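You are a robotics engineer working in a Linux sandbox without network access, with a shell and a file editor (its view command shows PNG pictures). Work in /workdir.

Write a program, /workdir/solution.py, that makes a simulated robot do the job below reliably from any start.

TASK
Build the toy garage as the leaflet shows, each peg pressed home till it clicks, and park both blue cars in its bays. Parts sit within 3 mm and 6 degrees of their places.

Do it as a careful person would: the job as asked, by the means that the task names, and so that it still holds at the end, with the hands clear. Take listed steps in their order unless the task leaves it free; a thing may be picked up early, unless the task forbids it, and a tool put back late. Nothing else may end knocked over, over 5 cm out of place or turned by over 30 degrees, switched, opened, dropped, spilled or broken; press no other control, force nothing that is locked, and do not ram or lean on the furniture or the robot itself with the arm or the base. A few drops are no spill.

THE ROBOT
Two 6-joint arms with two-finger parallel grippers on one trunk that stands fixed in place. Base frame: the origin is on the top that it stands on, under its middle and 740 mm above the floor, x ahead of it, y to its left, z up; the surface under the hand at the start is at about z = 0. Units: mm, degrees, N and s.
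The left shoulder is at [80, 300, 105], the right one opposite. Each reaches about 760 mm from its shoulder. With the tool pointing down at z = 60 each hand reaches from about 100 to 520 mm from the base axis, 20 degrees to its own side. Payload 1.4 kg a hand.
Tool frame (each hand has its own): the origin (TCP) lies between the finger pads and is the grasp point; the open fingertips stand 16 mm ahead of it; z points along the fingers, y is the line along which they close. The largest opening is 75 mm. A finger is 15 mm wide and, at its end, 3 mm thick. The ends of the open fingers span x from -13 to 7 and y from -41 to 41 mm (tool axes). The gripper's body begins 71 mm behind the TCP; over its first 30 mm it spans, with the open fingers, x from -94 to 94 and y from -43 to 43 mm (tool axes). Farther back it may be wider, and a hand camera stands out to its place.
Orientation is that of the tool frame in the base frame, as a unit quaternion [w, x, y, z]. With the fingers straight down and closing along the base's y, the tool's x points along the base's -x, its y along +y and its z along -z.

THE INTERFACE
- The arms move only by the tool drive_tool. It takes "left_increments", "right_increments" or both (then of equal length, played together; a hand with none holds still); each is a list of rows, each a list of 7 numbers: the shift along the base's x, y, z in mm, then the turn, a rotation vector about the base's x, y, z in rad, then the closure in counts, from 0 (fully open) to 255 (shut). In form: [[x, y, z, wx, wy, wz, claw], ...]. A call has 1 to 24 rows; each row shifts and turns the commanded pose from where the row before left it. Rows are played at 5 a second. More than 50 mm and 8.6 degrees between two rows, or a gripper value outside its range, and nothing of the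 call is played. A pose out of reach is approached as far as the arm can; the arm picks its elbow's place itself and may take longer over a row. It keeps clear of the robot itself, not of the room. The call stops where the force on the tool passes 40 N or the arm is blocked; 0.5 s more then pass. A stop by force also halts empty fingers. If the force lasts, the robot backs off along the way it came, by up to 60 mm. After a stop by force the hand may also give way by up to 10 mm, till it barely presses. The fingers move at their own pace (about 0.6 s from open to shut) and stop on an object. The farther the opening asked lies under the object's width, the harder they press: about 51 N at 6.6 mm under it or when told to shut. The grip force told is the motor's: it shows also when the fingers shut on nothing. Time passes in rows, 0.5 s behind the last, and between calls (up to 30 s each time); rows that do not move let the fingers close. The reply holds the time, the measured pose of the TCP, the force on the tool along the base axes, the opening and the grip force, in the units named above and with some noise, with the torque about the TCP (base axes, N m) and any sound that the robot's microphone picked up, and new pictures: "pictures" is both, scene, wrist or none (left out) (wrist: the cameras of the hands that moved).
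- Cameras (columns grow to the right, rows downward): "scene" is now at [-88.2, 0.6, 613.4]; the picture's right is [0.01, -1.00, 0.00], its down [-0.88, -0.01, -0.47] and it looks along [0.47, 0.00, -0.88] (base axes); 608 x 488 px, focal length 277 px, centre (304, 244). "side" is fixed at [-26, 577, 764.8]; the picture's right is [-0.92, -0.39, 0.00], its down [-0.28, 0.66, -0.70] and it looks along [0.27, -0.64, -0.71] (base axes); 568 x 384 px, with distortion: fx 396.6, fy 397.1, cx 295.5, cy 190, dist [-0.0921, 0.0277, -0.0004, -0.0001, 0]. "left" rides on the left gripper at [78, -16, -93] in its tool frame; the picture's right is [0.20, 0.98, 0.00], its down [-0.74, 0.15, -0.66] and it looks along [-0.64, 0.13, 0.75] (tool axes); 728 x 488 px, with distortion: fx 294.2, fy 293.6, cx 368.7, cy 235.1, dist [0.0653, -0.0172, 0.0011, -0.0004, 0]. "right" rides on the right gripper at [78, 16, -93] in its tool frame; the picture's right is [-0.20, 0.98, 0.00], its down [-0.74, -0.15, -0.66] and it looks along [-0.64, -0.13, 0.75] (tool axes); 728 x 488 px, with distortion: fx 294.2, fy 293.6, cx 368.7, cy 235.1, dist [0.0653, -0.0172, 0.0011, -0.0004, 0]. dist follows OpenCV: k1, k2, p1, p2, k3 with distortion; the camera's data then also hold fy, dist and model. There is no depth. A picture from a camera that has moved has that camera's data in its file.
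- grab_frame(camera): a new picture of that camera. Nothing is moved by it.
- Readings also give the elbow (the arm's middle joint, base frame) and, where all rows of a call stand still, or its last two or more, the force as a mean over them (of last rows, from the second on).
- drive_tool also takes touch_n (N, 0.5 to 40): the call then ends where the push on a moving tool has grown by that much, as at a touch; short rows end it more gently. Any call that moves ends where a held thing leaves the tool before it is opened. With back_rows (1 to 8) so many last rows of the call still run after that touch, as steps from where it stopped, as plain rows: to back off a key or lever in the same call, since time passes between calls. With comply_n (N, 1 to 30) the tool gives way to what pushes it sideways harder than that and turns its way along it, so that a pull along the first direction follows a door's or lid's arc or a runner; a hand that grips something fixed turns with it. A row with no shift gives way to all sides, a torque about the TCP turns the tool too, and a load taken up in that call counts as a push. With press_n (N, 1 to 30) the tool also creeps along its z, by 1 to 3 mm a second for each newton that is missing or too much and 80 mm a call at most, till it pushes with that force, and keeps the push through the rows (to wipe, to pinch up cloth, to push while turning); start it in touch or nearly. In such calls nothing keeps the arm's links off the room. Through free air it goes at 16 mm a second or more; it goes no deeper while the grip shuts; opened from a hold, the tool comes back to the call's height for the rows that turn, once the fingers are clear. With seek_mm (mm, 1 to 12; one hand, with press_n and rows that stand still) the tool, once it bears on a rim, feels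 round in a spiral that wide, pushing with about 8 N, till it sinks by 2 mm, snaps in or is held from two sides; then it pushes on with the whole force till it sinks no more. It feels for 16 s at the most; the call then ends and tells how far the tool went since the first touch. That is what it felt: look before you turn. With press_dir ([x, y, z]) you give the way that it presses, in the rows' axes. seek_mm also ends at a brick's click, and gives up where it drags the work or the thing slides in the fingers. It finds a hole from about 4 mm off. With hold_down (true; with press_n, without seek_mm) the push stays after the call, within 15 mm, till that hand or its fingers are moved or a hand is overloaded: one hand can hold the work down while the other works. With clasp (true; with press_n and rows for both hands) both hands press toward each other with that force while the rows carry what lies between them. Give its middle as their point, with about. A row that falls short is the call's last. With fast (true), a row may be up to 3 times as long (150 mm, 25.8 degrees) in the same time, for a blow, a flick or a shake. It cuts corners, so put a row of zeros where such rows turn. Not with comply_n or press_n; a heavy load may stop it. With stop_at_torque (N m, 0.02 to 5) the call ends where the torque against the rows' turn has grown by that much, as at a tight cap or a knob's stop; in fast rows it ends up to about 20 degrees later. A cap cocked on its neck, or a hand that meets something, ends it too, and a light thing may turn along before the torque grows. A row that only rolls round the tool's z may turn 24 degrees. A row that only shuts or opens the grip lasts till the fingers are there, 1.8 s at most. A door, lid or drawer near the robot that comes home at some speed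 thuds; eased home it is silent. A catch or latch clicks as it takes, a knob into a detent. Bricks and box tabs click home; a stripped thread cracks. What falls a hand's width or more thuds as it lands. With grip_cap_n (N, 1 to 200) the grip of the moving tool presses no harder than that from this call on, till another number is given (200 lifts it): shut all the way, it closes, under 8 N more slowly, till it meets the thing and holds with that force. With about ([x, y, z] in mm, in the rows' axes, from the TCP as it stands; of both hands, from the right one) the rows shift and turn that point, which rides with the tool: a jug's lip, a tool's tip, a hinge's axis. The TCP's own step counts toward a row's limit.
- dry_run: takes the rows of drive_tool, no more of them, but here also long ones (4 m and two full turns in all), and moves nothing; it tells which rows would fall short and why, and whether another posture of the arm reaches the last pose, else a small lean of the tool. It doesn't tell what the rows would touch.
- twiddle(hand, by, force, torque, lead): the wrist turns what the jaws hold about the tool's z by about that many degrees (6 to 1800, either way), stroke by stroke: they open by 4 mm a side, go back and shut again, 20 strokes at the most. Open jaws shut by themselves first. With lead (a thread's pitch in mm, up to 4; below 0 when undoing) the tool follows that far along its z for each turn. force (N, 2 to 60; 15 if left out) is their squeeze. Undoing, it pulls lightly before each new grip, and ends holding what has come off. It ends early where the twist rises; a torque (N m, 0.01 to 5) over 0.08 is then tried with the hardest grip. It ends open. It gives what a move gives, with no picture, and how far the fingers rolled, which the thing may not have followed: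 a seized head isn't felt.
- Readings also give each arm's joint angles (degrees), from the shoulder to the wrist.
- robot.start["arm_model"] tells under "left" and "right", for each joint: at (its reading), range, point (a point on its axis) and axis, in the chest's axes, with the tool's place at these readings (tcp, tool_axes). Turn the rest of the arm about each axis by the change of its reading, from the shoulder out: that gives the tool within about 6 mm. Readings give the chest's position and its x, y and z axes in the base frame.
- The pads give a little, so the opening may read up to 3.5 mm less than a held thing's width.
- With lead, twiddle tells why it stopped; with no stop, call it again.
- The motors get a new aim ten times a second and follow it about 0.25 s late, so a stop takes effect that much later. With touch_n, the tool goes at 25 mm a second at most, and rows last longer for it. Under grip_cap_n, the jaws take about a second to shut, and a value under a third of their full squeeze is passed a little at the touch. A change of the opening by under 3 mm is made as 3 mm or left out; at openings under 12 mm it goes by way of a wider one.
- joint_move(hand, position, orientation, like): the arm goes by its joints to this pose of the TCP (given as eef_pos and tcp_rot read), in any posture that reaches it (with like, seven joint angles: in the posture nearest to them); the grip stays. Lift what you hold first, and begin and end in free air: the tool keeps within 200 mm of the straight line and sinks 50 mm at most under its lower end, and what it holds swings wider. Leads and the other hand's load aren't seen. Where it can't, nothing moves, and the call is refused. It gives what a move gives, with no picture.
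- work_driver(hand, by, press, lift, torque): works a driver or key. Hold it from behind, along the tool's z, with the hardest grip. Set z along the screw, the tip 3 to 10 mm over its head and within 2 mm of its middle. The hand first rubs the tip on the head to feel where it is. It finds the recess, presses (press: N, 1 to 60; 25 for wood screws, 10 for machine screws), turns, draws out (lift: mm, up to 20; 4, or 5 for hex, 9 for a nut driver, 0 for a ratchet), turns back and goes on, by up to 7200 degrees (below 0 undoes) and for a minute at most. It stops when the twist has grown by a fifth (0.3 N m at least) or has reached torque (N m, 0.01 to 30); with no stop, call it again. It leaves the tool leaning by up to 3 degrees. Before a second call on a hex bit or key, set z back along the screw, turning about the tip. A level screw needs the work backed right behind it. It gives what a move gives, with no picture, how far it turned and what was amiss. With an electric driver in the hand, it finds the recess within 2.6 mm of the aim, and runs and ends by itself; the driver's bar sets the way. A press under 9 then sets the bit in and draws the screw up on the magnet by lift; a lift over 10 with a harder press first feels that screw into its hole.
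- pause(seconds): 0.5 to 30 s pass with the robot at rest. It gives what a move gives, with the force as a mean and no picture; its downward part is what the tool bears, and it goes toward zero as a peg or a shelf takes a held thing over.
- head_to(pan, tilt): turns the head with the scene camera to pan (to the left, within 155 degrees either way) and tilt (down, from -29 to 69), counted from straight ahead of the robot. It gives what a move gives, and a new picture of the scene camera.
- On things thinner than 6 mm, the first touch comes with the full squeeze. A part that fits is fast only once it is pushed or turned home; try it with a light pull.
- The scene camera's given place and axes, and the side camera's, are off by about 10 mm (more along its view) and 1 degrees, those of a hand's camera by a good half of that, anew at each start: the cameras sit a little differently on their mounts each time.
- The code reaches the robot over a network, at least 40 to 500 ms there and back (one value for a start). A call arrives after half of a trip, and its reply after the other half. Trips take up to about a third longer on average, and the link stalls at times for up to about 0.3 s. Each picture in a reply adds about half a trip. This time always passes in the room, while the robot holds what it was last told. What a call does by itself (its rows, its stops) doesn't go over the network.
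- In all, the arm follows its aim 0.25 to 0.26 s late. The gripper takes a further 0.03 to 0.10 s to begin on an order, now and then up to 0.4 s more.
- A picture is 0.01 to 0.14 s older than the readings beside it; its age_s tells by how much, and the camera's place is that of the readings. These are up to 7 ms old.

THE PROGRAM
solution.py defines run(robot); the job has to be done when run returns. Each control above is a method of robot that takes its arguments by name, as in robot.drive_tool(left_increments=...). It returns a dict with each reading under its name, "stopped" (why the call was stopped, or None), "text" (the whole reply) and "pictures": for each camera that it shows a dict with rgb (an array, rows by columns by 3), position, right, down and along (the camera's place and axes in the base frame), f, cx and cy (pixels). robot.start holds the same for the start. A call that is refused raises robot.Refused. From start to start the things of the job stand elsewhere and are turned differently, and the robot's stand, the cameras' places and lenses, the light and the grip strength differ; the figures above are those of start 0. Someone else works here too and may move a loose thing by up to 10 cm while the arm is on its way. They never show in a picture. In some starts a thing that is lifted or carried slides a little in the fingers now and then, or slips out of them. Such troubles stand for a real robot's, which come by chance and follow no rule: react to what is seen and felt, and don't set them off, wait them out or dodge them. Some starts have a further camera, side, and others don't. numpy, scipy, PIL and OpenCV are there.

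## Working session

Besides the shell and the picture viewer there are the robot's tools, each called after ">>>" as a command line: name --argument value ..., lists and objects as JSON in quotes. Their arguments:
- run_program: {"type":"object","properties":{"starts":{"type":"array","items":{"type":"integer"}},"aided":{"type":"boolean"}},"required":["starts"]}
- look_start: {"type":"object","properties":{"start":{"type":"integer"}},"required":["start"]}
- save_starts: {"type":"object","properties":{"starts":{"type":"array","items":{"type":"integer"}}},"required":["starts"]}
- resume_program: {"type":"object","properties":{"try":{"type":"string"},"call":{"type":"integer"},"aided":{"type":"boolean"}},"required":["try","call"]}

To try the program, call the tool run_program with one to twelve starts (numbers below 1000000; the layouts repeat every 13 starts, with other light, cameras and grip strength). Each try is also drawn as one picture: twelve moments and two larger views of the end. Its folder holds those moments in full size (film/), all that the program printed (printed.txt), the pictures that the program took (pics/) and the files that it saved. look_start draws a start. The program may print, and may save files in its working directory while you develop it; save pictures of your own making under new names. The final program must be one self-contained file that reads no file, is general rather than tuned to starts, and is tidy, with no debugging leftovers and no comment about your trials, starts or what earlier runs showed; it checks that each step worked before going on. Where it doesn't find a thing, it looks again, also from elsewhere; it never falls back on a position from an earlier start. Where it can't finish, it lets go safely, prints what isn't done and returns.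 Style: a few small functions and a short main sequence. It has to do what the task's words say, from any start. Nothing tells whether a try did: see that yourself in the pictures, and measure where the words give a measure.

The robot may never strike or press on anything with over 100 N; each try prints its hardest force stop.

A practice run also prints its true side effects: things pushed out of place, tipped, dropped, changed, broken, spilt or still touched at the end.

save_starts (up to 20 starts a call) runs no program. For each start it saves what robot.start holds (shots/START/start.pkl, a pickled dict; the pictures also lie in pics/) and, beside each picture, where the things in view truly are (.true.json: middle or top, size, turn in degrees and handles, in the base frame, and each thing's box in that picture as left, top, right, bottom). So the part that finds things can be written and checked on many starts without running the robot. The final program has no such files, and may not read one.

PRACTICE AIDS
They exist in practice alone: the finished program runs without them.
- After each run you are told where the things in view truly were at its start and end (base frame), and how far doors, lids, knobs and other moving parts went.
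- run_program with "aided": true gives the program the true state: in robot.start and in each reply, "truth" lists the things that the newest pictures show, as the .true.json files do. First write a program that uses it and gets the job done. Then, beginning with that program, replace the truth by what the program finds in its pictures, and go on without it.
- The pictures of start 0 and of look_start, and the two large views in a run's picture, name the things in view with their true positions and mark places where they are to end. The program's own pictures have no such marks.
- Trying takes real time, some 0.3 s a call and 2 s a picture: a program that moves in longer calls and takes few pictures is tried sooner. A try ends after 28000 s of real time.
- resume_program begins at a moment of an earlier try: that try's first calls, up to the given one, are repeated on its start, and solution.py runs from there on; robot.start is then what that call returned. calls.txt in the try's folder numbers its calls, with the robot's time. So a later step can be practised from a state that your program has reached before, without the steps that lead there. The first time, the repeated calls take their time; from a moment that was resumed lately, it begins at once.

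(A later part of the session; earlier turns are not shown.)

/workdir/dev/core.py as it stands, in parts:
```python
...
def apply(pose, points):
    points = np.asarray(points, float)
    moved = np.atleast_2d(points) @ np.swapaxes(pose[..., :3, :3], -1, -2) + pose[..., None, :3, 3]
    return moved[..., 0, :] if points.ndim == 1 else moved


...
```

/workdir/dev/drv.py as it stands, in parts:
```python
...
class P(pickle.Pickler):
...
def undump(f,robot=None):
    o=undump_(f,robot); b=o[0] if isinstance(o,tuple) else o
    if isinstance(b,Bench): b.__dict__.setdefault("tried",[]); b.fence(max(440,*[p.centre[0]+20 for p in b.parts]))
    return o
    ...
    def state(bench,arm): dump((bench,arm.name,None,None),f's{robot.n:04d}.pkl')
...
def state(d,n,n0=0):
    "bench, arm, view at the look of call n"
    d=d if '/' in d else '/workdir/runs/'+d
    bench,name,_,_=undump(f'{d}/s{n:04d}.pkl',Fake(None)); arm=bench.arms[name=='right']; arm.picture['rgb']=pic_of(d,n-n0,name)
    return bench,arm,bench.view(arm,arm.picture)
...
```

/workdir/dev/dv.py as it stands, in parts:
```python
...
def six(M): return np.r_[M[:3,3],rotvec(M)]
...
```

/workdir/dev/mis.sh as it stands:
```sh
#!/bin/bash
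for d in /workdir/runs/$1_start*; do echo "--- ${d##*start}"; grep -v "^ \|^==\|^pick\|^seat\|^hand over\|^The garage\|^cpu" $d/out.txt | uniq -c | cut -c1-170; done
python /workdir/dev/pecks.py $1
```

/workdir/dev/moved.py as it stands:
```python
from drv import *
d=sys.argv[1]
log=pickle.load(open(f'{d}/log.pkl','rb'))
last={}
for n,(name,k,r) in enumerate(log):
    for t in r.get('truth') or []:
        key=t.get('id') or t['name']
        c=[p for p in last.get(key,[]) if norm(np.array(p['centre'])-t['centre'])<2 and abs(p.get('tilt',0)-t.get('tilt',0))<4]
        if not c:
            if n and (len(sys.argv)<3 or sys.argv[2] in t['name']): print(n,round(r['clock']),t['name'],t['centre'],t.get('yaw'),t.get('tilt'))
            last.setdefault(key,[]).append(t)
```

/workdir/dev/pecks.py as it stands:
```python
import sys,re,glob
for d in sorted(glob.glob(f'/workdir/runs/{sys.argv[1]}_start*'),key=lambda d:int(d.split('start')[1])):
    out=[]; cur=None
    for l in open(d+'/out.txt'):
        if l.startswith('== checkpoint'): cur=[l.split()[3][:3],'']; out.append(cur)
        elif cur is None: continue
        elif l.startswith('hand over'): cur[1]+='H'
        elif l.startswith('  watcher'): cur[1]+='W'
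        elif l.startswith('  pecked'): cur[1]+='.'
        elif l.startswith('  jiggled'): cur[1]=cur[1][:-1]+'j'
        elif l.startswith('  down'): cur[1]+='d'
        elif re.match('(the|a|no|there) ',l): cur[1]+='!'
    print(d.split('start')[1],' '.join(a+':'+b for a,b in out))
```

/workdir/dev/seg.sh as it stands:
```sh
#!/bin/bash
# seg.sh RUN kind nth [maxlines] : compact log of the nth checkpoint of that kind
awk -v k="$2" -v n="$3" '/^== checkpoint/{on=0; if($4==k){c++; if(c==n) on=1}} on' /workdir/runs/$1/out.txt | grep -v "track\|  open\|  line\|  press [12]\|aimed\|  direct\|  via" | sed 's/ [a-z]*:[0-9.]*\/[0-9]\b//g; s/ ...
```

>>> run_program --starts '[31,32,33,36,40,41,43,45,50,51]' --aided true

```text
start 31: the program ran to its end; ended at 2697 s after 1394 calls; force stops 0; side effects: none; picture: runs/025_start31/film.png
truly, at the start (base frame, mm): garage base middle [311.0, 198.0, 12.0], turned -176.0 degrees; parking deck middle [384.0, 490.0, 25.0], turned 83.0 degrees; mini coupe middle [240.0, -50.0, 17.0], turned -90.0 degrees; mini coupe middle [246.0, -187.0, 17.0], turned 11.0 degrees; fuel pump middle [277.0, 41.0, 8.0], turned -106.0 degrees; fuel pump middle [315.0, -155.0, 12.0], turned -86.0 degrees; pillar middle [465.0, -18.0, 45.0], turned -90.0 degrees; pillar middle [465.0, -76.0, 45.0], turned -90.0 degrees; pillar middle [465.0, -134.0, 45.0], turned -90.0 degrees; pillar middle [465.0, -192.0, 45.0], turned -90.0 degrees; garage ramp middle [228.0, 510.0, 45.0], turned -85.0 degrees; lamp post middle [400.0, -18.0, 38.0], turned -90.0 degrees; lamp post middle [400.0, -76.0, 38.0], turned -90.0 degrees; parking sign middle [330.0, -192.0, 36.0], turned -90.0 degrees; railing middle [342.0, -70.0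, 16.0], turned -90.0 degrees; railing middle [294.0, -70.0, 16.0], turned -90.0 degrees
truly, at the end (base frame, mm): garage base middle [310.0, 198.0, 12.0], turned -176.0 degrees; parking deck middle [370.0, 201.0, 95.0], turned -176.0 degrees; mini coupe middle [372.0, 166.0, 103.0], turned -175.0 degrees; mini coupe middle [369.0, 233.0, 103.0], turned -177.0 degrees; fuel pump middle [347.0, 200.0, 37.0], turned 3.0 degrees; fuel pump middle [395.0, 203.0, 37.0], turned 3.0 degrees; pillar middle [436.0, 138.0, 55.0], turned -176.0 degrees; pillar middle [428.0, 273.0, 55.0], turned -87.0 degrees; pillar middle [314.0, 130.0, 55.0], turned -87.0 degrees; pillar middle [306.0, 266.0, 55.0], turned 4.0 degrees; garage ramp middle [234.0, 193.0, 55.0], turned -176.0 degrees; lamp post middle [435.0, 164.0, 124.0], turned -86.0 degrees; lamp post middle [430.0, 246.0, 124.0], turned -86.0 degrees; parking sign middle [432.0, 205.0, 122.0], turned -176.0 degrees; railing middle [366.0, 273.0, 102.0], turned 4.0 degrees; railing middle [375.0, 129.0, 102.0], turned 4.0 degrees

start 32: the program ran to its end; ended at 1657 s after 961 calls; force stops 0; side effects: none; picture: runs/025_start32/film.png
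truly, at the start (base frame, mm): garage base middle [297.0, 262.0, 12.0], turned -95.0 degrees; parking deck middle [354.0, 547.0, 25.0], turned -7.0 degrees; mini coupe middle [190.0, 0.0, 17.0], turned -90.0 degrees; mini coupe middle [0.0, -114.0, 13.0], turned 8.0 degrees; fuel pump middle [266.0, 52.0, 12.0], turned -81.0 degrees; fuel pump middle [350.0, -142.0, 27.0], turned -90.0 degrees; pillar middle [415.0, 32.0, 45.0], turned -90.0 degrees; pillar middle [415.0, -26.0, 45.0], turned -90.0 degrees; pillar middle [415.0, -84.0, 45.0], turned -90.0 degrees; pillar middle [415.0, -142.0, 45.0], turned -90.0 degrees; garage ramp middle [198.0, 586.0, 28.0], turned -87.0 degrees; lamp post middle [350.0, 32.0, 38.0], turned -90.0 degrees; lamp post middle [350.0, -26.0, 38.0], turned -90.0 degrees; parking sign middle [280.0, -142.0, 36.0], turned -90.0 degrees; railing middle [367.0, 101.0, 5.0], turned 14.0 degrees; railing middle [202.0, -107.0, 9.0], turned 114.0 degrees
truly, at the end (base frame, mm): garage base middle [296.0, 263.0, 12.0], turned -95.0 degrees; parking deck middle [301.0, 324.0, 95.0], turned -95.0 degrees; mini coupe middle [268.0, 327.0, 103.0], turned -93.0 degrees; mini coupe middle [335.0, 321.0, 103.0], turned -95.0 degrees; fuel pump middle [299.0, 299.0, 37.0], turned -94.0 degrees; fuel pump middle [303.0, 347.0, 37.0], turned 85.0 degrees; pillar middle [374.0, 378.0, 55.0], turned 85.0 degrees; pillar middle [363.0, 257.0, 55.0], turned 176.0 degrees; pillar middle [238.0, 390.0, 55.0], turned 85.0 degrees; pillar middle [228.0, 268.0, 55.0], turned -95.0 degrees; garage ramp middle [289.0, 186.0, 55.0], turned -95.0 degrees; lamp post middle [265.0, 389.0, 124.0], turned -4.0 degrees; lamp post middle [347.0, 382.0, 124.0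], turned -94.0 degrees; parking sign middle [306.0, 386.0, 122.0], turned 86.0 degrees; railing middle [229.0, 330.0, 102.0], turned -94.0 degrees; railing middle [373.0, 318.0, 102.0], turned -95.0 degrees

start 33: the program ran to its end; ended at 1719 s after 1028 calls; force stops 0; side effects: none; picture: runs/025_start33/film.png
truly, at the start (base frame, mm): garage base middle [241.0, 129.0, 12.0], turned -177.0 degrees; parking deck middle [383.0, 416.0, 25.0], turned -83.0 degrees; mini coupe middle [240.0, -100.0, 17.0], turned -90.0 degrees; mini coupe middle [174.0, -176.0, 13.0], turned -86.0 degrees; fuel pump middle [380.0, -167.0, 12.0], turned 173.0 degrees; fuel pump middle [372.0, -245.0, 12.0], turned 180.0 degrees; pillar middle [465.0, -68.0, 45.0], turned -90.0 degrees; pillar middle [465.0, -126.0, 45.0], turned -90.0 degrees; pillar middle [465.0, -184.0, 45.0], turned -90.0 degrees; pillar middle [465.0, -242.0, 45.0], turned -90.0 degrees; garage ramp middle [239.0, 396.0, 45.0], turned -83.0 degrees; lamp post middle [400.0, -68.0, 38.0], turned -90.0 degrees; lamp post middle [400.0, -126.0, 38.0], turned -90.0 degrees; parking sign middle [330.0, -242.0, 36.0], turned -90.0 degrees; railing middle [348.0, -209.0, 9.0], turned -2.0 degrees; railing middle [294.0, -120.0, 16.0], turned -90.0 degrees
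truly, at the end (base frame, mm): garage base middle [241.0, 129.0, 12.0], turned -177.0 degrees; parking deck middle [302.0, 132.0, 95.0], turned -177.0 degrees; mini coupe middle [303.0, 99.0, 103.0], turned -175.0 degrees; mini coupe middle [300.0, 166.0, 103.0], turned -176.0 degrees; fuel pump middle [278.0, 131.0, 37.0], turned 2.0 degrees; fuel pump middle [326.0, 133.0, 37.0], turned -178.0 degrees; pillar middle [360.0, 203.0, 55.0], turned -88.0 degrees; pillar middle [244.0, 61.0, 55.0], turned -177.0 degrees; pillar middle [238.0, 197.0, 55.0], turned 93.0 degrees; pillar middle [366.0, 67.0, 55.0], turned 3.0 degrees; garage ramp middle [165.0, 125.0, 55.0], turned -177.0 degrees; lamp post middle [366.0, 94.0, 124.0], turned -177.0 degrees; lamp post middle [361.0, 176.0, 124.0], turned -88.0 degrees; parking sign middle [364.0, 135.0, 122.0], turned -178.0 degrees; railing middle [298.0, 204.0, 102.0], turned -177.0 degrees; railing middle [305.0, 60.0, 102.0], turned 3.0 degrees

start 36: the program ran to its end; ended at 1585 s after 1012 calls; force stops 0; side effects: none; picture: runs/025_start36/film.png
truly, at the start (base frame, mm): garage base middle [333.0, 193.0, 12.0], turned 86.0 degrees; parking deck middle [380.0, 491.0, 25.0], turned -172.0 degrees; mini coupe middle [233.0, -36.0, 17.0], turned -136.0 degrees; mini coupe middle [68.0, -142.0, 13.0], turned 126.0 degrees; fuel pump middle [376.0, -143.0, 12.0], turned 85.0 degrees; fuel pump middle [414.0, -168.0, 12.0], turned -63.0 degrees; pillar middle [465.0, -18.0, 45.0], turned -90.0 degrees; pillar middle [465.0, -76.0, 45.0], turned -90.0 degrees; pillar middle [465.0, -134.0, 45.0], turned -90.0 degrees; pillar middle [465.0, -192.0, 45.0], turned -90.0 degrees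; garage ramp middle [255.0, 489.0, 45.0], turned -90.0 degrees; lamp post middle [400.0, -18.0, 38.0], turned -90.0 degrees; lamp post middle [400.0, -76.0, 38.0], turned -90.0 degrees; parking sign middle [330.0, -192.0, 36.0], turned -90.0 degrees; railing middle [346.0, -15.0, 9.0], turned 157.0 degrees; railing middle [278.0, -121.0, 9.0], turned 143.0 degrees
truly, at the end (base frame, mm): garage base middle [334.0, 185.0, 12.0], turned 85.0 degrees; parking deck middle [329.0, 124.0, 95.0], turned 86.0 degrees; mini coupe middle [362.0, 121.0, 103.0], turned 85.0 degrees; mini coupe middle [295.0, 127.0, 103.0], turned 86.0 degrees; fuel pump middle [331.0, 148.0, 37.0], turned 85.0 degrees; fuel pump middle [327.0, 101.0, 37.0], turned 85.0 degrees; pillar middle [402.0, 180.0, 55.0], turned 175.0 degrees; pillar middle [266.0, 191.0, 55.0], turned 175.0 degrees; pillar middle [256.0, 69.0, 55.0], turned 175.0 degrees; pillar middle [392.0, 58.0, 55.0], turned -95.0 degrees; garage ramp middle [341.0, 261.0, 55.0], turned 85.0 degrees; lamp post middle [366.0, 59.0, 124.0], turned -95.0 degrees; lamp post middle [284.0, 65.0, 124.0], turned 175.0 degrees; parking sign middle [325.0, 62.0, 122.0], turned -94.0 degrees; railing middle [258.0, 130.0, 102.0], turned -95.0 degrees; railing middle [401.0, 118.0, 102.0], turned -94.0 degrees

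start 40: the program ran to its end; ended at 1529 s after 906 calls; force stops 0; side effects: none; picture: runs/025_start40/film.png
truly, at the start (base frame, mm): garage base middle [321.0, 208.0, 12.0], turned -162.0 degrees; parking deck middle [386.0, 450.0, 25.0], turned -177.0 degrees; mini coupe middle [240.0, -50.0, 17.0], turned -90.0 degrees; mini coupe middle [142.0, -171.0, 13.0], turned 89.0 degrees; fuel pump middle [389.0, -128.0, 12.0], turned 115.0 degrees; fuel pump middle [380.0, 33.0, 11.0], turned -90.0 degrees; pillar middle [465.0, -18.0, 45.0], turned -90.0 degrees; pillar middle [465.0, -76.0, 45.0], turned -90.0 degrees; pillar middle [465.0, -134.0, 45.0], turned -90.0 degrees; pillar middle [465.0, -192.0, 45.0], turned -90.0 degrees; garage ramp middle [255.0, 489.0, 45.0], turned -90.0 degrees; lamp post middle [400.0, -18.0, 38.0], turned -90.0 degrees; lamp post middle [400.0, -76.0, 38.0], turned -90.0 degrees; parking sign middle [330.0, -192.0, 36.0], turned -90.0 degrees; railing middle [325.0, -41.0, 9.0], turned 12.0 degrees; railing middle [251.0, -164.0, 9.0], turned 155.0 degrees
truly, at the end (base frame, mm): garage base middle [320.0, 208.0, 12.0], turned -162.0 degrees; parking deck middle [378.0, 227.0, 95.0], turned -162.0 degrees; mini coupe middle [368.0, 260.0, 103.0], turned -162.0 degrees; mini coupe middle [387.0, 195.0, 103.0], turned -160.0 degrees; fuel pump middle [401.0, 235.0, 37.0], turned -162.0 degrees; fuel pump middle [355.0, 220.0, 37.0], turned 18.0 degrees; pillar middle [457.0, 182.0, 55.0], turned -162.0 degrees; pillar middle [415.0, 311.0, 55.0], turned -162.0 degrees; pillar middle [341.0, 144.0, 55.0], turned 18.0 degrees; pillar middle [299.0, 273.0, 55.0], turned 108.0 degrees;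 garage ramp middle [248.0, 184.0, 55.0], turned -161.0 degrees; lamp post middle [450.0, 208.0, 124.0], turned -71.0 degrees; lamp post middle [424.0, 286.0, 124.0], turned -162.0 degrees; parking sign middle [437.0, 247.0, 122.0], turned -162.0 degrees; railing middle [355.0, 296.0, 102.0], turned -161.0 degrees; railing middle [401.0, 159.0, 102.0], turned -162.0 degrees

start 41: the program ran to its end; ended at 2296 s after 1077 calls; force stops 1, the hardest at 40 N; side effects: none; picture: runs/025_start41/film.png
truly, at the start (base frame, mm): garage base middle [393.0, 190.0, 12.0], turned -98.0 degrees; parking deck middle [400.0, 490.0, 25.0], turned -90.0 degrees; mini coupe middle [240.0, -50.0, 17.0], turned -90.0 degrees; mini coupe middle [263.0, -195.0, 17.0], turned -32.0 degrees; fuel pump middle [385.0, -121.0, 12.0], turned -178.0 degrees; fuel pump middle [412.0, -214.0, 13.0], turned 94.0 degrees; pillar middle [465.0, -18.0, 45.0], turned -90.0 degrees; pillar middle [465.0, -76.0, 45.0], turned -90.0 degrees; pillar middle [465.0, -134.0, 45.0], turned -90.0 degrees; pillar middle [465.0, -192.0, 45.0], turned -90.0 degrees; garage ramp middle [252.0, 516.0, 28.0], turned -77.0 degrees; lamp post middle [400.0, -18.0, 38.0], turned -90.0 degrees; lamp post middle [400.0, -76.0, 38.0], turned -90.0 degrees; parking sign middle [330.0, -192.0, 36.0], turned -90.0 degrees; railing middle [202.0, 40.0, 5.0], turned -1.0 degrees; railing middle [220.0, -126.0, 9.0], turned 100.0 degrees
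truly, at the end (base frame, mm): garage base middle [459.0, 180.0, 12.0], turned -90.0 degrees; parking deck middle [400.0, 490.0, 25.0], turned -90.0 degrees; mini coupe middle [241.0, -57.0, 17.0], turned -92.0 degrees; mini coupe middle [268.0, -188.0, 17.0], turned -26.0 degrees; fuel pump middle [459.0, 265.0, 37.0], turned 90.0 degrees; fuel pump middle [459.0, 217.0, 37.0], turned -90.0 degrees; pillar middle [483.0, 15.0, 17.0], turned 88.0 degrees; pillar middle [448.0, -36.0, 15.0], turned -69.0 degrees; pillar middle [347.0, -48.0, 45.0], turned 153.0 degrees; pillar middle [527.0, 302.0, 55.0], turned -180.0 degrees; garage ramp middle [252.0, 516.0, 28.0], turned -77.0 degrees; lamp post middle [402.0, -34.0, 38.0], turned -90.0 degrees; lamp post middle [411.0, -53.0, 11.0], turned -108.0 degrees; parking sign middle [326.0, -194.0, 36.0], turned -91.0 degrees; railing middle [202.0, 40.0, 5.0], turned -1.0 degrees; railing middle [209.0, -128.0, 9.0], turned 88.0 degrees

start 43: the program ran to its end; ended at 1677 s after 1020 calls; force stops 0; side effects: none; picture: runs/025_start43/film.png
truly, at the start (base frame, mm): garage base middle [302.0, 201.0, 12.0], turned -90.0 degrees; parking deck middle [379.0, 479.0, 25.0], turned -90.0 degrees; mini coupe middle [240.0, -50.0, 17.0], turned -90.0 degrees; mini coupe middle [287.0, -126.0, 17.0], turned -93.0 degrees; fuel pump middle [363.0, -5.0, 12.0], turned 68.0 degrees; fuel pump middle [369.0, -116.0, 12.0], turned 88.0 degrees; pillar middle [465.0, -18.0, 45.0], turned -90.0 degrees; pillar middle [465.0, -76.0, 45.0], turned -90.0 degrees; pillar middle [465.0, -134.0, 45.0], turned -90.0 degrees; pillar middle [465.0, -192.0, 45.0], turned -90.0 degrees; garage ramp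 middle [234.0, 479.0, 45.0], turned -90.0 degrees; lamp post middle [400.0, -18.0, 38.0], turned -90.0 degrees; lamp post middle [400.0, -76.0, 38.0], turned -90.0 degrees; parking sign middle [330.0, -192.0, 36.0], turned -90.0 degrees; railing middle [335.0, -96.0, 9.0], turned 85.0 degrees; railing middle [66.0, -144.0, 5.0], turned 70.0 degrees
truly, at the end (base frame, mm): garage base middle [301.0, 201.0, 12.0], turned -89.0 degrees; parking deck middle [300.0, 263.0, 95.0], turned -90.0 degrees; mini coupe middle [334.0, 264.0, 103.0], turned -91.0 degrees; mini coupe middle [267.0, 265.0, 103.0], turned -89.0 degrees; fuel pump middle [301.0, 286.0, 37.0], turned 91.0 degrees; fuel pump middle [301.0, 238.0, 37.0], turned -89.0 degrees; pillar middle [369.0, 202.0, 55.0], turned -179.0 degrees; pillar middle [368.0, 324.0, 55.0], turned -180.0 degrees; pillar middle [233.0, 201.0, 55.0], turned -180.0 degrees; pillar middle [232.0, 323.0, 55.0], turned 91.0 degrees; garage ramp middle [302.0, 125.0, 55.0], turned -90.0 degrees; lamp post middle [341.0, 325.0, 124.0], turned 0.0 degrees; lamp post middle [259.0, 325.0, 124.0], turned 0.0 degrees; parking sign middle [300.0, 325.0, 122.0], turned 90.0 degrees; railing middle [372.0, 263.0, 102.0], turned -90.0 degrees; railing middle [228.0, 262.0, 102.0], turned 90.0 degrees

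start 45: the program ran to its end; ended at 727 s after 447 calls; force stops 0; side effects: none; picture: runs/025_start45/film.png
truly, at the start (base frame, mm): garage base middle [297.0, 262.0, 12.0], turned -95.0 degrees; parking deck middle [354.0, 547.0, 25.0], turned -7.0 degrees; mini coupe middle [190.0, 0.0, 17.0], turned -90.0 degrees; mini coupe middle [0.0, -114.0, 13.0], turned 8.0 degrees; fuel pump middle [266.0, 52.0, 12.0], turned -81.0 degrees; fuel pump middle [350.0, -142.0, 27.0], turned -90.0 degrees; pillar middle [415.0, 32.0, 45.0], turned -90.0 degrees; pillar middle [415.0, -26.0, 45.0], turned -90.0 degrees; pillar middle [415.0, -84.0, 45.0], turned -90.0 degrees; pillar middle [415.0, -142.0, 45.0], turned -90.0 degrees; garage ramp middle [198.0, 586.0, 28.0], turned -87.0 degrees; lamp post middle [350.0, 32.0, 38.0], turned -90.0 degrees; lamp post middle [350.0, -26.0, 38.0], turned -90.0 degrees; parking sign middle [280.0, -142.0, 36.0], turned -90.0 degrees; railing middle [367.0, 101.0, 5.0], turned 14.0 degrees; railing middle [202.0, -107.0, 9.0], turned 114.0 degrees
truly, at the end (base frame, mm): garage base middle [295.0, 263.0, 12.0], turned -95.0 degrees; parking deck middle [300.0, 323.0, 95.0], turned -95.0 degrees; mini coupe middle [190.0, 0.0, 17.0], turned -90.0 degrees; mini coupe middle [0.0, -114.0, 13.0], turned 8.0 degrees; fuel pump middle [298.0, 300.0, 37.0], turned 86.0 degrees; fuel pump middle [302.0, 347.0, 37.0], turned 85.0 degrees; pillar middle [373.0, 379.0, 55.0], turned 85.0 degrees; pillar middle [363.0, 257.0, 55.0], turned 85.0 degrees; pillar middle [238.0, 390.0, 55.0], turned 85.0 degrees; pillar middle [228.0, 268.0, 55.0], turned -95.0 degrees; garage ramp middle [188.0, 505.0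, 28.0], turned -92.0 degrees; lamp post middle [350.0, 32.0, 38.0], turned -90.0 degrees; lamp post middle [350.0, -26.0, 38.0], turned -90.0 degrees; parking sign middle [280.0, -142.0, 36.0], turned -90.0 degrees; railing middle [367.0, 101.0, 5.0], turned 14.0 degrees; railing middle [202.0, -107.0, 9.0], turned 114.0 degrees

start 50: the program ran to its end; ended at 1600 s after 1013 calls; force stops 0; side effects: none; picture: runs/025_start50/film.png
truly, at the start (base frame, mm): garage base middle [265.0, -189.0, 12.0], turned 82.0 degrees; parking deck middle [400.0, 90.0, 25.0], turned -90.0 degrees; mini coupe middle [240.0, -450.0, 17.0], turned -90.0 degrees; mini coupe middle [46.0, -577.0, 13.0], turned -137.0 degrees; fuel pump middle [260.0, -362.0, 8.0], turned 91.0 degrees; fuel pump middle [362.0, -535.0, 12.0], turned 145.0 degrees; pillar middle [465.0, -418.0, 45.0], turned -90.0 degrees; pillar middle [465.0, -476.0, 45.0], turned -90.0 degrees; pillar middle [465.0, -534.0, 45.0], turned -90.0 degrees; pillar middle [465.0, -592.0, 45.0], turned -90.0 degrees; garage ramp middle [243.0, 96.0, 28.0], turned -89.0 degrees; lamp post middle [400.0, -418.0, 38.0], turned -90.0 degrees; lamp post middle [400.0, -476.0, 38.0], turned -90.0 degrees; parking sign middle [330.0, -592.0, 36.0], turned -90.0 degrees; railing middle [360.0, -440.0, 9.0], turned 100.0 degrees; railing middle [127.0, -459.0, 5.0], turned -47.0 degrees
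truly, at the end (base frame, mm): garage base middle [263.0, -189.0, 12.0], turned 82.0 degrees; parking deck middle [254.0, -250.0, 95.0], turned 82.0 degrees; mini coupe middle [221.0, -246.0, 103.0], turned 82.0 degrees; mini coupe middle [288.0, -255.0, 103.0], turned 83.0 degrees; fuel pump middle [251.0, -273.0, 37.0], turned 82.0 degrees; fuel pump middle [258.0, -226.0, 37.0], turned -98.0 degrees; pillar middle [313.0, -320.0, 55.0], turned -98.0 degrees; pillar middle [331.0, -199.0, 55.0], turned -8.0 degrees; pillar middle [196.0, -180.0, 55.0], turned -98.0 degrees; pillar middle [178.0, -300.0, 55.0], turned 81.0 degrees; garage ramp middle [274.0, -114.0, 55.0], turned 82.0 degrees; lamp post middle [286.0, -318.0, 124.0], turned -98.0 degrees; lamp post middle [205.0, -306.0, 124.0], turned -98.0 degrees; parking sign middle [246.0, -312.0, 122.0], turned -99.0 degrees; railing middle [183.0, -240.0, 102.0], turned -98.0 degrees; railing middle [326.0, -261.0, 102.0], turned 82.0 degrees

start 51: the program ran to its end; ended at 1416 s after 879 calls; force stops 0; side effects: none; picture: runs/025_start51/film.png
truly, at the start (base frame, mm): garage base middle [308.0, -191.0, 12.0], turned -149.0 degrees; parking deck middle [400.0, 90.0, 25.0], turned -90.0 degrees; mini coupe middle [240.0, -450.0, 17.0], turned -90.0 degrees; mini coupe middle [70.0, -558.0, 13.0], turned 90.0 degrees; fuel pump middle [414.0, -522.0, 12.0], turned 8.0 degrees; fuel pump middle [351.0, -556.0, 12.0], turned 98.0 degrees; pillar middle [465.0, -418.0, 45.0], turned -90.0 degrees; pillar middle [465.0, -476.0, 45.0], turned -90.0 degrees; pillar middle [465.0, -534.0, 45.0], turned -90.0 degrees; pillar middle [465.0, -592.0, 45.0], turned -90.0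 degrees; garage ramp middle [255.0, 89.0, 45.0], turned -90.0 degrees; lamp post middle [400.0, -418.0, 38.0], turned -90.0 degrees; lamp post middle [400.0, -476.0, 38.0], turned -90.0 degrees; parking sign middle [330.0, -592.0, 36.0], turned -90.0 degrees; railing middle [342.0, -470.0, 16.0], turned -90.0 degrees; railing middle [227.0, -518.0, 9.0], turned -70.0 degrees
truly, at the end (base frame, mm): garage base middle [307.0, -191.0, 12.0], turned -149.0 degrees; parking deck middle [359.0, -159.0, 95.0], turned -149.0 degrees; mini coupe middle [341.0, -131.0, 103.0], turned -148.0 degrees; mini coupe middle [376.0, -189.0, 103.0], turned -149.0 degrees; fuel pump middle [339.0, -172.0, 37.0], turned -149.0 degrees; fuel pump middle [380.0, -147.0, 37.0], turned -149.0 degrees; pillar middle [376.0, -69.0, 55.0], turned 31.0 degrees; pillar middle [447.0, -186.0, 55.0], turned 121.0 degrees; pillar middle [342.0, -249.0, 55.0], turned -149.0 degrees; pillar middle [272.0, -133.0, 55.0], turned 31.0 degrees; garage ramp middle [242.0, -230.0, 55.0], turned -149.0 degrees; lamp post middle [433.0, -162.0, 124.0], turned 121.0 degrees; lamp post middle [390.0, -92.0, 124.0], turned -59.0 degrees; parking sign middle [412.0, -127.0, 122.0], turned 31.0 degrees; railing middle [396.0, -220.0, 102.0], turned 31.0 degrees; railing middle [321.0, -97.0, 102.0], turned -148.0 degrees
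```

```bash
cd /workdir; dev/mis.sh 025 | cut -c1-200; ls runs/025_start41 | grep -v "jpg\|pkl"
```

```text
--- 31
      3 the right hand does not see what it is to take
      1 a ramp is not where it was
      2 a ramp goes down without a click
      1 the left hand has missed
--- 32
      1 a pump is not where it was
--- 33
      1 a pump is not where it was
      1 the right hand has met something
--- 36
      1 the right arm cannot reach so far
      1 a pillar cannot be seated as it is held
      1 the left arm cannot go that way
      1 the right arm was stopped: stopped in row 10 (right hand): the held thing left the tool; the commanded pose is now the measured one
--- 40
      1 the right arm was stopped: stopped in row 1 (right hand): the held thing left the tool; the commanded pose is now the measured one
--- 41
      5 a pillar is not where it was
      1 a lamp is not where it was
      3 the pillar does not go home
      1 a pillar is not where it was
      1 the left arm was stopped: stopped in row 3 (left hand): the force on the tool passed its limit at 40 N (the readings are from after the stop); the commanded pose 
      1 the pillar does not go home
      1 a base is not where it was
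      1 the right hand has missed
      1 Giving up: the right hand has missed. Not in place: pillar, pillar, pillar, deck, ramp, sign, lamp, lamp, car, car, railing, railing
--- 43
      9 no car is to be seen
      1 Giving up: no car is to be seen. Not in place: car
--- 45
      1 a ramp is not where it was
      1 Traceback (most recent call last):
      1 ValueError: not enough values to unpack (expected 3, got 0)
      1 
--- 50
--- 51
31 pum:H.d pum:H.d pil:.d pil:jd pil:jd pil:HH.d dec:HW.d ram:H! ram:H! ram:H! ram:! ram:HHW.d.d! ram:HHW.d.d! ram:HHW.d sig:jd lam:.d lam:jjd car:HH! car:HW. car:HH. rai:.d rai:.d
32 pum:.d pum:! pum:HW.d pil:.d pil:.d pil:.d pil:HH.d dec:W.d ram:HHjjW.d sig:.d lam:jd lam:.d car:. car:. rai:HjjW.d rai:HjjW.d
33 pum:H.d pum:! pum:! pum:HW.d pil:HHjd pil:jd pil:.d pil:HH.d dec:W.d ram:jjWj.d sig:HH.d lam:jjd lam:jd car:. car:HH. rai:.d rai:H.d
36 pum:HjjW.d pum:H.d pil:.d pil:jd.! pil:! pil:Wjd pil:.d pil:.d dec:Wj.d ram:j.d sig:.d lam:j.d lam:jd car:. car:! car:HHW. rai:! rai:HWjjd rai:H.d
40 pum:Hjd pum:H.d pil:jd pil:jjd pil:HHjd pil:HH.d dec:Wjd ram:jd sig:.d lam:.d lam:jd car:. car:. rai:H! rai:HWjd rai:H.d
41 pum:H.d pum:H.d pil:! pil:! pil:! pil:! pil:! pil:HWjd pil:! pil:HWjjjjjj! pil:Wjjjjjj! pil:Wjjjjjj! pil:Wj! pil:Wjj.! pil:Wjjjjjj! pil:W! pil:H!
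43 pum:H.d pum:HH.d pil:.d pil:.d pil:.d pil:HH.d dec:W.d ram:HHjd sig:HH.d lam:.d lam:.d car:. car:. rai:HjjWjj.d rai:HjjWjj.d car:! car:! car:! car:! car:! car:! car:! car:! car:!
45 pum:.d pum:H.d pil:.d pil:.d pil:.d pil:HH.d dec:W.d ram:! ram:
50 pum:HH.d pum:HH.d pil:.d pil:.d pil:.d pil:HH.d dec:HHW.d ram:HjjWj.d sig:.d lam:.d lam:.d car:. car:. rai:HH.d rai:HHjd
51 pum:HHjd pum:HH.d pil:jd pil:.d pil:jjW.d pil:.d dec:W.d ram:jd sig:j.d lam:.d lam:jd car:. car:. rai:jd rai:HH.d
calls.txt
film
film.png
out.txt
pics
printed.txt
solution.py
```

```bash
cd /workdir/dev && python moved.py ../runs/025_start41 | grep -v "fuel pump" | head -60 | cut -c1-70 | paste - - ; ./seg.sh 025_start41 pillar 1 14;  ./seg.sh 025_start41 pillar 2 14
```

```text
191 486 mini coupe [241.0, -52.0, 17.0] -89.0 0	191 486 mini coupe [268.0, -196.0, 17.0] -31.0 0
191 486 pillar [466.0, -15.0, 45.0] -89.0 0	191 486 pillar [467.0, -73.0, 45.0] -89.0 0
191 486 pillar [468.0, -131.0, 45.0] -89.0 0	191 486 pillar [469.0, -189.0, 45.0] -90.0 0
191 486 lamp post [401.0, -16.0, 38.0] -89.0 0	191 486 lamp post [402.0, -74.0, 38.0] -89.0 0
191 486 parking sign [334.0, -192.0, 36.0] -88.0 0	191 486 railing [223.0, -128.0, 9.0] 101.0 90
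194 491 mini coupe [240.0, -50.0, 24.0] -90.0 6	194 491 mini coupe [263.0, -194.0, 38.0] -32.0 6
194 491 pillar [465.0, -15.0, 49.0] -90.0 6	194 491 pillar [465.0, -73.0, 54.0] -90.0 6
194 491 pillar [465.0, -130.0, 60.0] -90.0 6	194 491 pillar [465.0, -188.0, 66.0] -91.0 6
194 491 lamp post [400.0, -16.0, 41.0] -90.0 6	194 491 lamp post [400.0, -73.0, 47.0] -90.0 6
194 491 parking sign [330.0, -189.0, 56.0] -89.0 6	194 491 railing [220.0, -126.0, 23.0] 100.0 91
197 500 mini coupe [241.0, -57.0, 17.0] -92.0 0	197 500 mini coupe [268.0, -188.0, 17.0] -26.0 0
197 500 pillar [469.0, 15.0, 20.0] 88.0 96	197 500 pillar [467.0, -45.0, 32.0] -93.0 61
197 500 pillar [463.0, -108.0, 24.0] -94.0 73	197 500 pillar [481.0, -154.0, 13.0] -9.0 90
197 500 lamp post [402.0, -34.0, 38.0] -90.0 0	197 500 lamp post [411.0, -53.0, 11.0] -108.0 89
197 500 parking sign [325.0, -194.0, 36.0] -91.0 0	197 500 railing [209.0, -128.0, 9.0] 88.0 90
368 888 pillar [481.0, -154.0, 53.0] -9.0 90	371 894 pillar [323.0, -67.0, 207.0] 22.0 70
393 939 pillar [501.0, 255.0, 168.0] 158.0 17	395 942 pillar [488.0, 294.0, 89.0] 171.0 1
405 960 pillar [475.0, 299.0, 66.0] 172.0 1	408 966 pillar [477.0, 301.0, 70.0] 174.0 0
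410 971 pillar [477.0, 301.0, 64.0] 173.0 0	412 976 pillar [478.0, 301.0, 61.0] 173.0 1
414 978 pillar [477.0, 301.0, 56.0] 172.0 0	461 1082 pillar [463.0, -108.0, 57.0] -99.0 74
464 1091 pillar [328.0, -81.0, 123.0] -87.0 130	489 1140 pillar [470.0, 181.0, 84.0] -99.0 179
498 1158 pillar [460.0, 182.0, 65.0] -98.0 179	509 1177 pillar [460.0, 182.0, 67.0] -99.0 179
512 1183 pillar [462.0, 180.0, 65.0] -98.0 179	524 1206 pillar [464.0, 180.0, 65.0] -98.0 177
565 1279 pillar [469.0, 178.0, 82.0] -98.0 177	570 1293 pillar [428.0, 172.0, 96.0] 45.0 171
572 1296 pillar [458.0, 177.0, 77.0] 81.0 179	580 1313 pillar [454.0, 180.0, 65.0] 81.0 180
595 1343 pillar [456.0, 180.0, 65.0] 82.0 179	601 1355 pillar [458.0, 179.0, 65.0] 82.0 179
611 1377 pillar [460.0, 179.0, 65.0] 82.0 178	646 1447 pillar [363.0, -37.0, 56.0] -5.0 178
648 1449 pillar [367.0, -36.0, 48.0] -5.0 179	649 1451 pillar [366.0, -35.0, 45.0] -5.0 179
670 1489 pillar [368.0, -36.0, 82.0] -6.0 180	673 1497 pillar [420.0, 120.0, 101.0] 129.0 173
675 1500 pillar [456.0, 178.0, 80.0] 172.0 178	684 1518 pillar [452.0, 180.0, 55.0] 171.0 178
== checkpoint 243 pillar cpu 114 clock 578.7
pick pillar [462.64 -17.36 45.49] left (np.int64(18), np.int64(31)) [0.5 -0.01 -0.86]
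 [247] look left [1.31 13.4 -0.84 0.57 1.29 -0.16] pillar:0.15/117 pillar:0.21/85 lamp:0.89/75 lamp:0.31/29 pillar:0.14/118 
a pillar is not where it was
 search [460. -31.41 15. ] 1 {'pillar': 1} 0
 search [466.91 15.21 16.2 ] 1 {'pillar': 1} 3
== checkpoint 259 pillar cpu 123 clock 618.5
pick pillar [462.49 -75.72 45.74] left (np.int64(18), np.int64(31)) [0.01 -0.71 -0.7 ]
 [264] look left [8.87 0.27 -11.9 1.38 -1.15 -1.27] pillar:0.32/68 lamp:0.93/85 lamp:0.28/96 pillar:0.17/12 pillar:0.10/10  pillar:0.96/28
a pillar is not where it was
 search [460. -71.41 15. ] 1 {'pillar': 1} 0
 search [476.78 -155.74 13.46] 1 {'pillar': 1} 2
```

View /workdir/runs/025_start41/film.png

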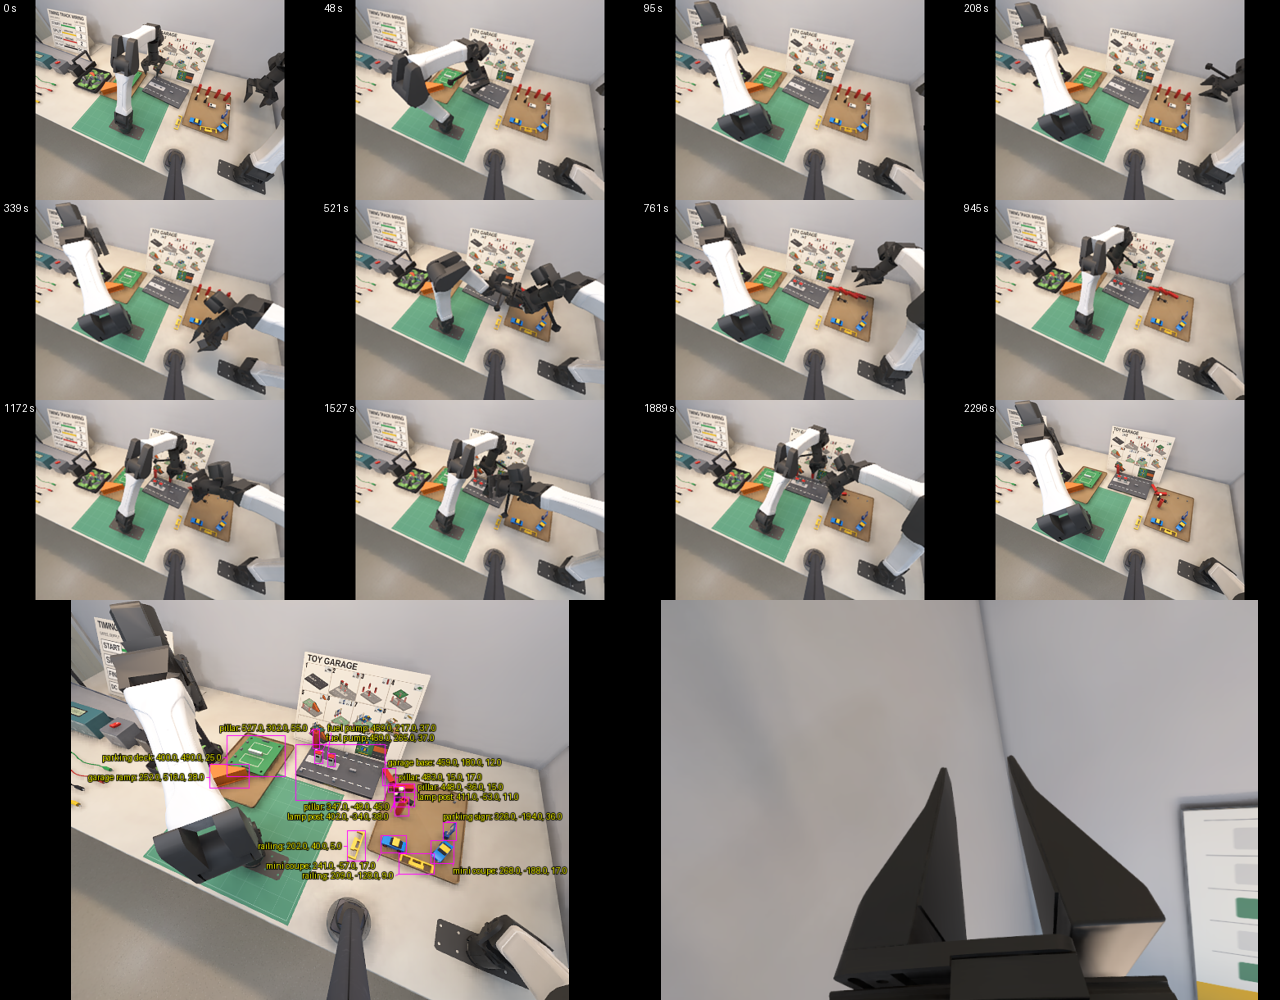

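```bash
cd /workdir/dev && awk '/^== checkpoint/{c++} c==2' ../runs/025_start41/out.txt | head -14 | cut -c1-200; head -30 ../runs/025_start41/out.txt | grep -v "^    " | head -24 | cut -c1-150; cat q5.py; python q5.py 025_start41:183 025_start41:186 025_start41:h195 2>&1 | tail -3; ls ../runs/025_start41/[vh]01[89]*
```

```text
== checkpoint 177 pump cpu 105 clock 454.2
pick pump [ 409.13 -213.91   12.94] right (np.int64(22), np.int64(35)) [ 0.3  -0.12 -0.95]
  open 35.0 35
    [184] look right [ 0.39  2.74  2.85 -0.8   0.03  0.45] sign:1.00/52 pump:0.99/164 pillar:1.00/106 pillar:1.00/40 tray:0.83/30
      track pump [0.93 0.86 0.86 0.86 0.86] [-0.25  0.25  5.21  0.46  0.46 -0.01]
  line [-0.93  1.94 -1.78 -0.25 -0.43 -0.47] [-0.6  0.1  0.9]
    [187] look right [-0.02 -0.63  0.17  0.02 -0.11 -0.19] sign:1.00/39 pump:0.99/163 pillar:1.00/58 pillar:1.00/45 tray:0.93/27
      track pump [0.92 0.85 0.85 0.85 0.56] [-0.03 -0.01  0.77  0.14  0.03  0.01]
  line [-0.11  0.83 -1.14 -0.17 -0.07 -0.21] [-0.5  1.   0.5]
  at grasp [-0.11  0.83 -1.14 -0.17 -0.07 -0.21] [-0.5  1.   0.5]
  gap 23.8 22 [-0.4 -0.5 -0.6]
      track pump [0.55 0.47 0.56 0.61 0.63] [-10.95  -0.35  -3.35  -0.98   7.54   0.25]
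    [195] load right 0.70 slid [-10.38  -0.32  -1.87  -0.98   7.62   0.25] truth-mine [-0.22 -2.14 -3.31] tilt 91/99
  direct right [inf inf]
  search [ 466.95 -196.59   40.49] 1 {'pillar': 2, 'railing': 1, 'pump': 1} 2
  search [60.    8.59 15.  ] 1 {'railing': 1} 0
  search [ 222.6  -132.58    5.33] 1 {'railing': 1} 1
  search [ 225.11 -137.08   -5.12] 1 {'railing': 1} 1
  search [20.   48.59 15.  ] 1 {'railing': 1} 0
  search [  60.   -271.41   15.  ] 1 {'railing': 1} 0
  search [-20.     8.59  15.  ] 1 {'railing': 1} 0
  search [ 60.   288.59  15.  ] 0 {'railing': 1} 0
  search [ 20.   328.59  15.  ] 0 {'railing': 1} 0
  search [ 60.   368.59  15.  ] 0 {'railing': 1} 0
  search [-20.   408.59  15.  ] 0 {'railing': 1} 0
  search [ 20.   -31.41  15.  ] 1 {'railing': 1} 0
  tray [ 347.46 -106.2     0.01   -0.01   -0.   -179.93] [0.77 0.77 0.77 0.77 0.71 0.59 0.71 0.59]
  tray [347.75 492.1    0.    -0.01  -0.02 179.89] [0.5  0.64 0.45 0.62 0.46 0.82 0.43 0.8 ]
== checkpoint 113 pump cpu 81 clock 309.6
pick pump [ 382.42 -121.03   12.55] right (np.int64(22), np.int64(35)) [-0.03  0.01 -1.  ]
  open 40.9 35
  line [-0.69 -0.6  -0.6  -0.13 -0.36  0.13] [0.4 1.  1.1]
  line [ 0.09 -0.6  -0.91 -0.15  0.05 -0.07] [-0.4  0.1  1.2]
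  at grasp [ 0.09 -0.6  -0.91 -0.15  0.05 -0.07] [-0.4  0.1  1.2]
  gap 21.1 22 [-0.1  0.  -0.2]
  direct right [inf inf]
  via 6.117812437288508 7.21265543492021
hand over 16 [ 12.2   16.92 102.65  42.96  42.88  88.78]
from drv import *
ims=[]
for a in sys.argv[1:]:
    s,n=a.split(':'); d=f'/workdir/runs/{s if "_" in s else "023_start"+s}'; pre='v'
    if n[0]=='h': pre,n='h',n[1:]
    im=cv2.imread(f'{d}/{pre}{int(n):04d}.jpg')[:380,:,::-1].copy(); cv2.putText(im,a,(10,25),0,.8,(255,0,0),2); ims.append(im)
save('m.png',grid(ims,2))
    im=cv2.imread(f'{d}/{pre}{int(n):04d}.jpg')[:380,:,::-1].copy(); cv2.putText(im,a,(10,25),0,.8,(255,0,0),2); ims.append(im)
       ~~~~~~~~~~~~~~~~~~~~~~~~~~~~~~~~~~~~~~~~^^^^^^^^^^^^^
TypeError: 'NoneType' object is not subscriptable
../runs/025_start41/h0195.jpg
../runs/025_start41/h0199.jpg
../runs/025_start41/v0184.jpg
../runs/025_start41/v0187.jpg
```

```bash
cd /workdir/dev && python q5.py 025_start41:184 025_start41:187 025_start41:h195; python - <<'E'
from drv import *
b,arm,v=state('025_start41',187)
b0=undump('/workdir/runs/025_start41/cp0177.pkl')
for bb in (b0,b):
  for p in bb.parts:
    if p.shape in TRAYS or p.shape is PUMP: print(p.shape.name,p.shape.size.round(),six(p.pose))
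for n in (184,187):
    b,arm,v=state('025_start41',n); p=[p for p in b.parts if p.shape is PUMP and not p.carrier][0]; t=[t for t in b.parts if t.shape in TRAYS][0]
    print(n,apply(inv(t.pose),p.centre),apply(inv(t.pose),apply(p.pose,PUMP.corners)).max(0))
E
```

```text
pump [27. 16. 45.] [ 386.7  -215.52   12.12  -75.37   60.46  -73.48]
pump [27. 16. 45.] [403.22 275.55  14.     0.     0.   -98.36]
tray [312. 254.  10.] [ 348.34 -102.03    0.01   -0.01   -0.01 -179.65]
tray [312. 220.  10.] [347.75 492.1    0.    -0.01  -0.02 179.89]
pump [27. 16. 45.] [ 386.2  -215.29   12.87  -74.82   62.41  -72.88]
pump [27. 16. 45.] [403.22 275.55  14.     0.     0.   -98.36]
tray [312. 254.  10.] [ 348.44 -103.15    0.01    0.01    0.01  179.6 ]
tray [312. 220.  10.] [347.75 492.1    0.    -0.01  -0.02 179.89]
184 [-60.11 112.25  12.94] [-36.68 126.51  23.29]
187 [-60.99 110.49  13.35] [-37.67 124.72  23.16]
```

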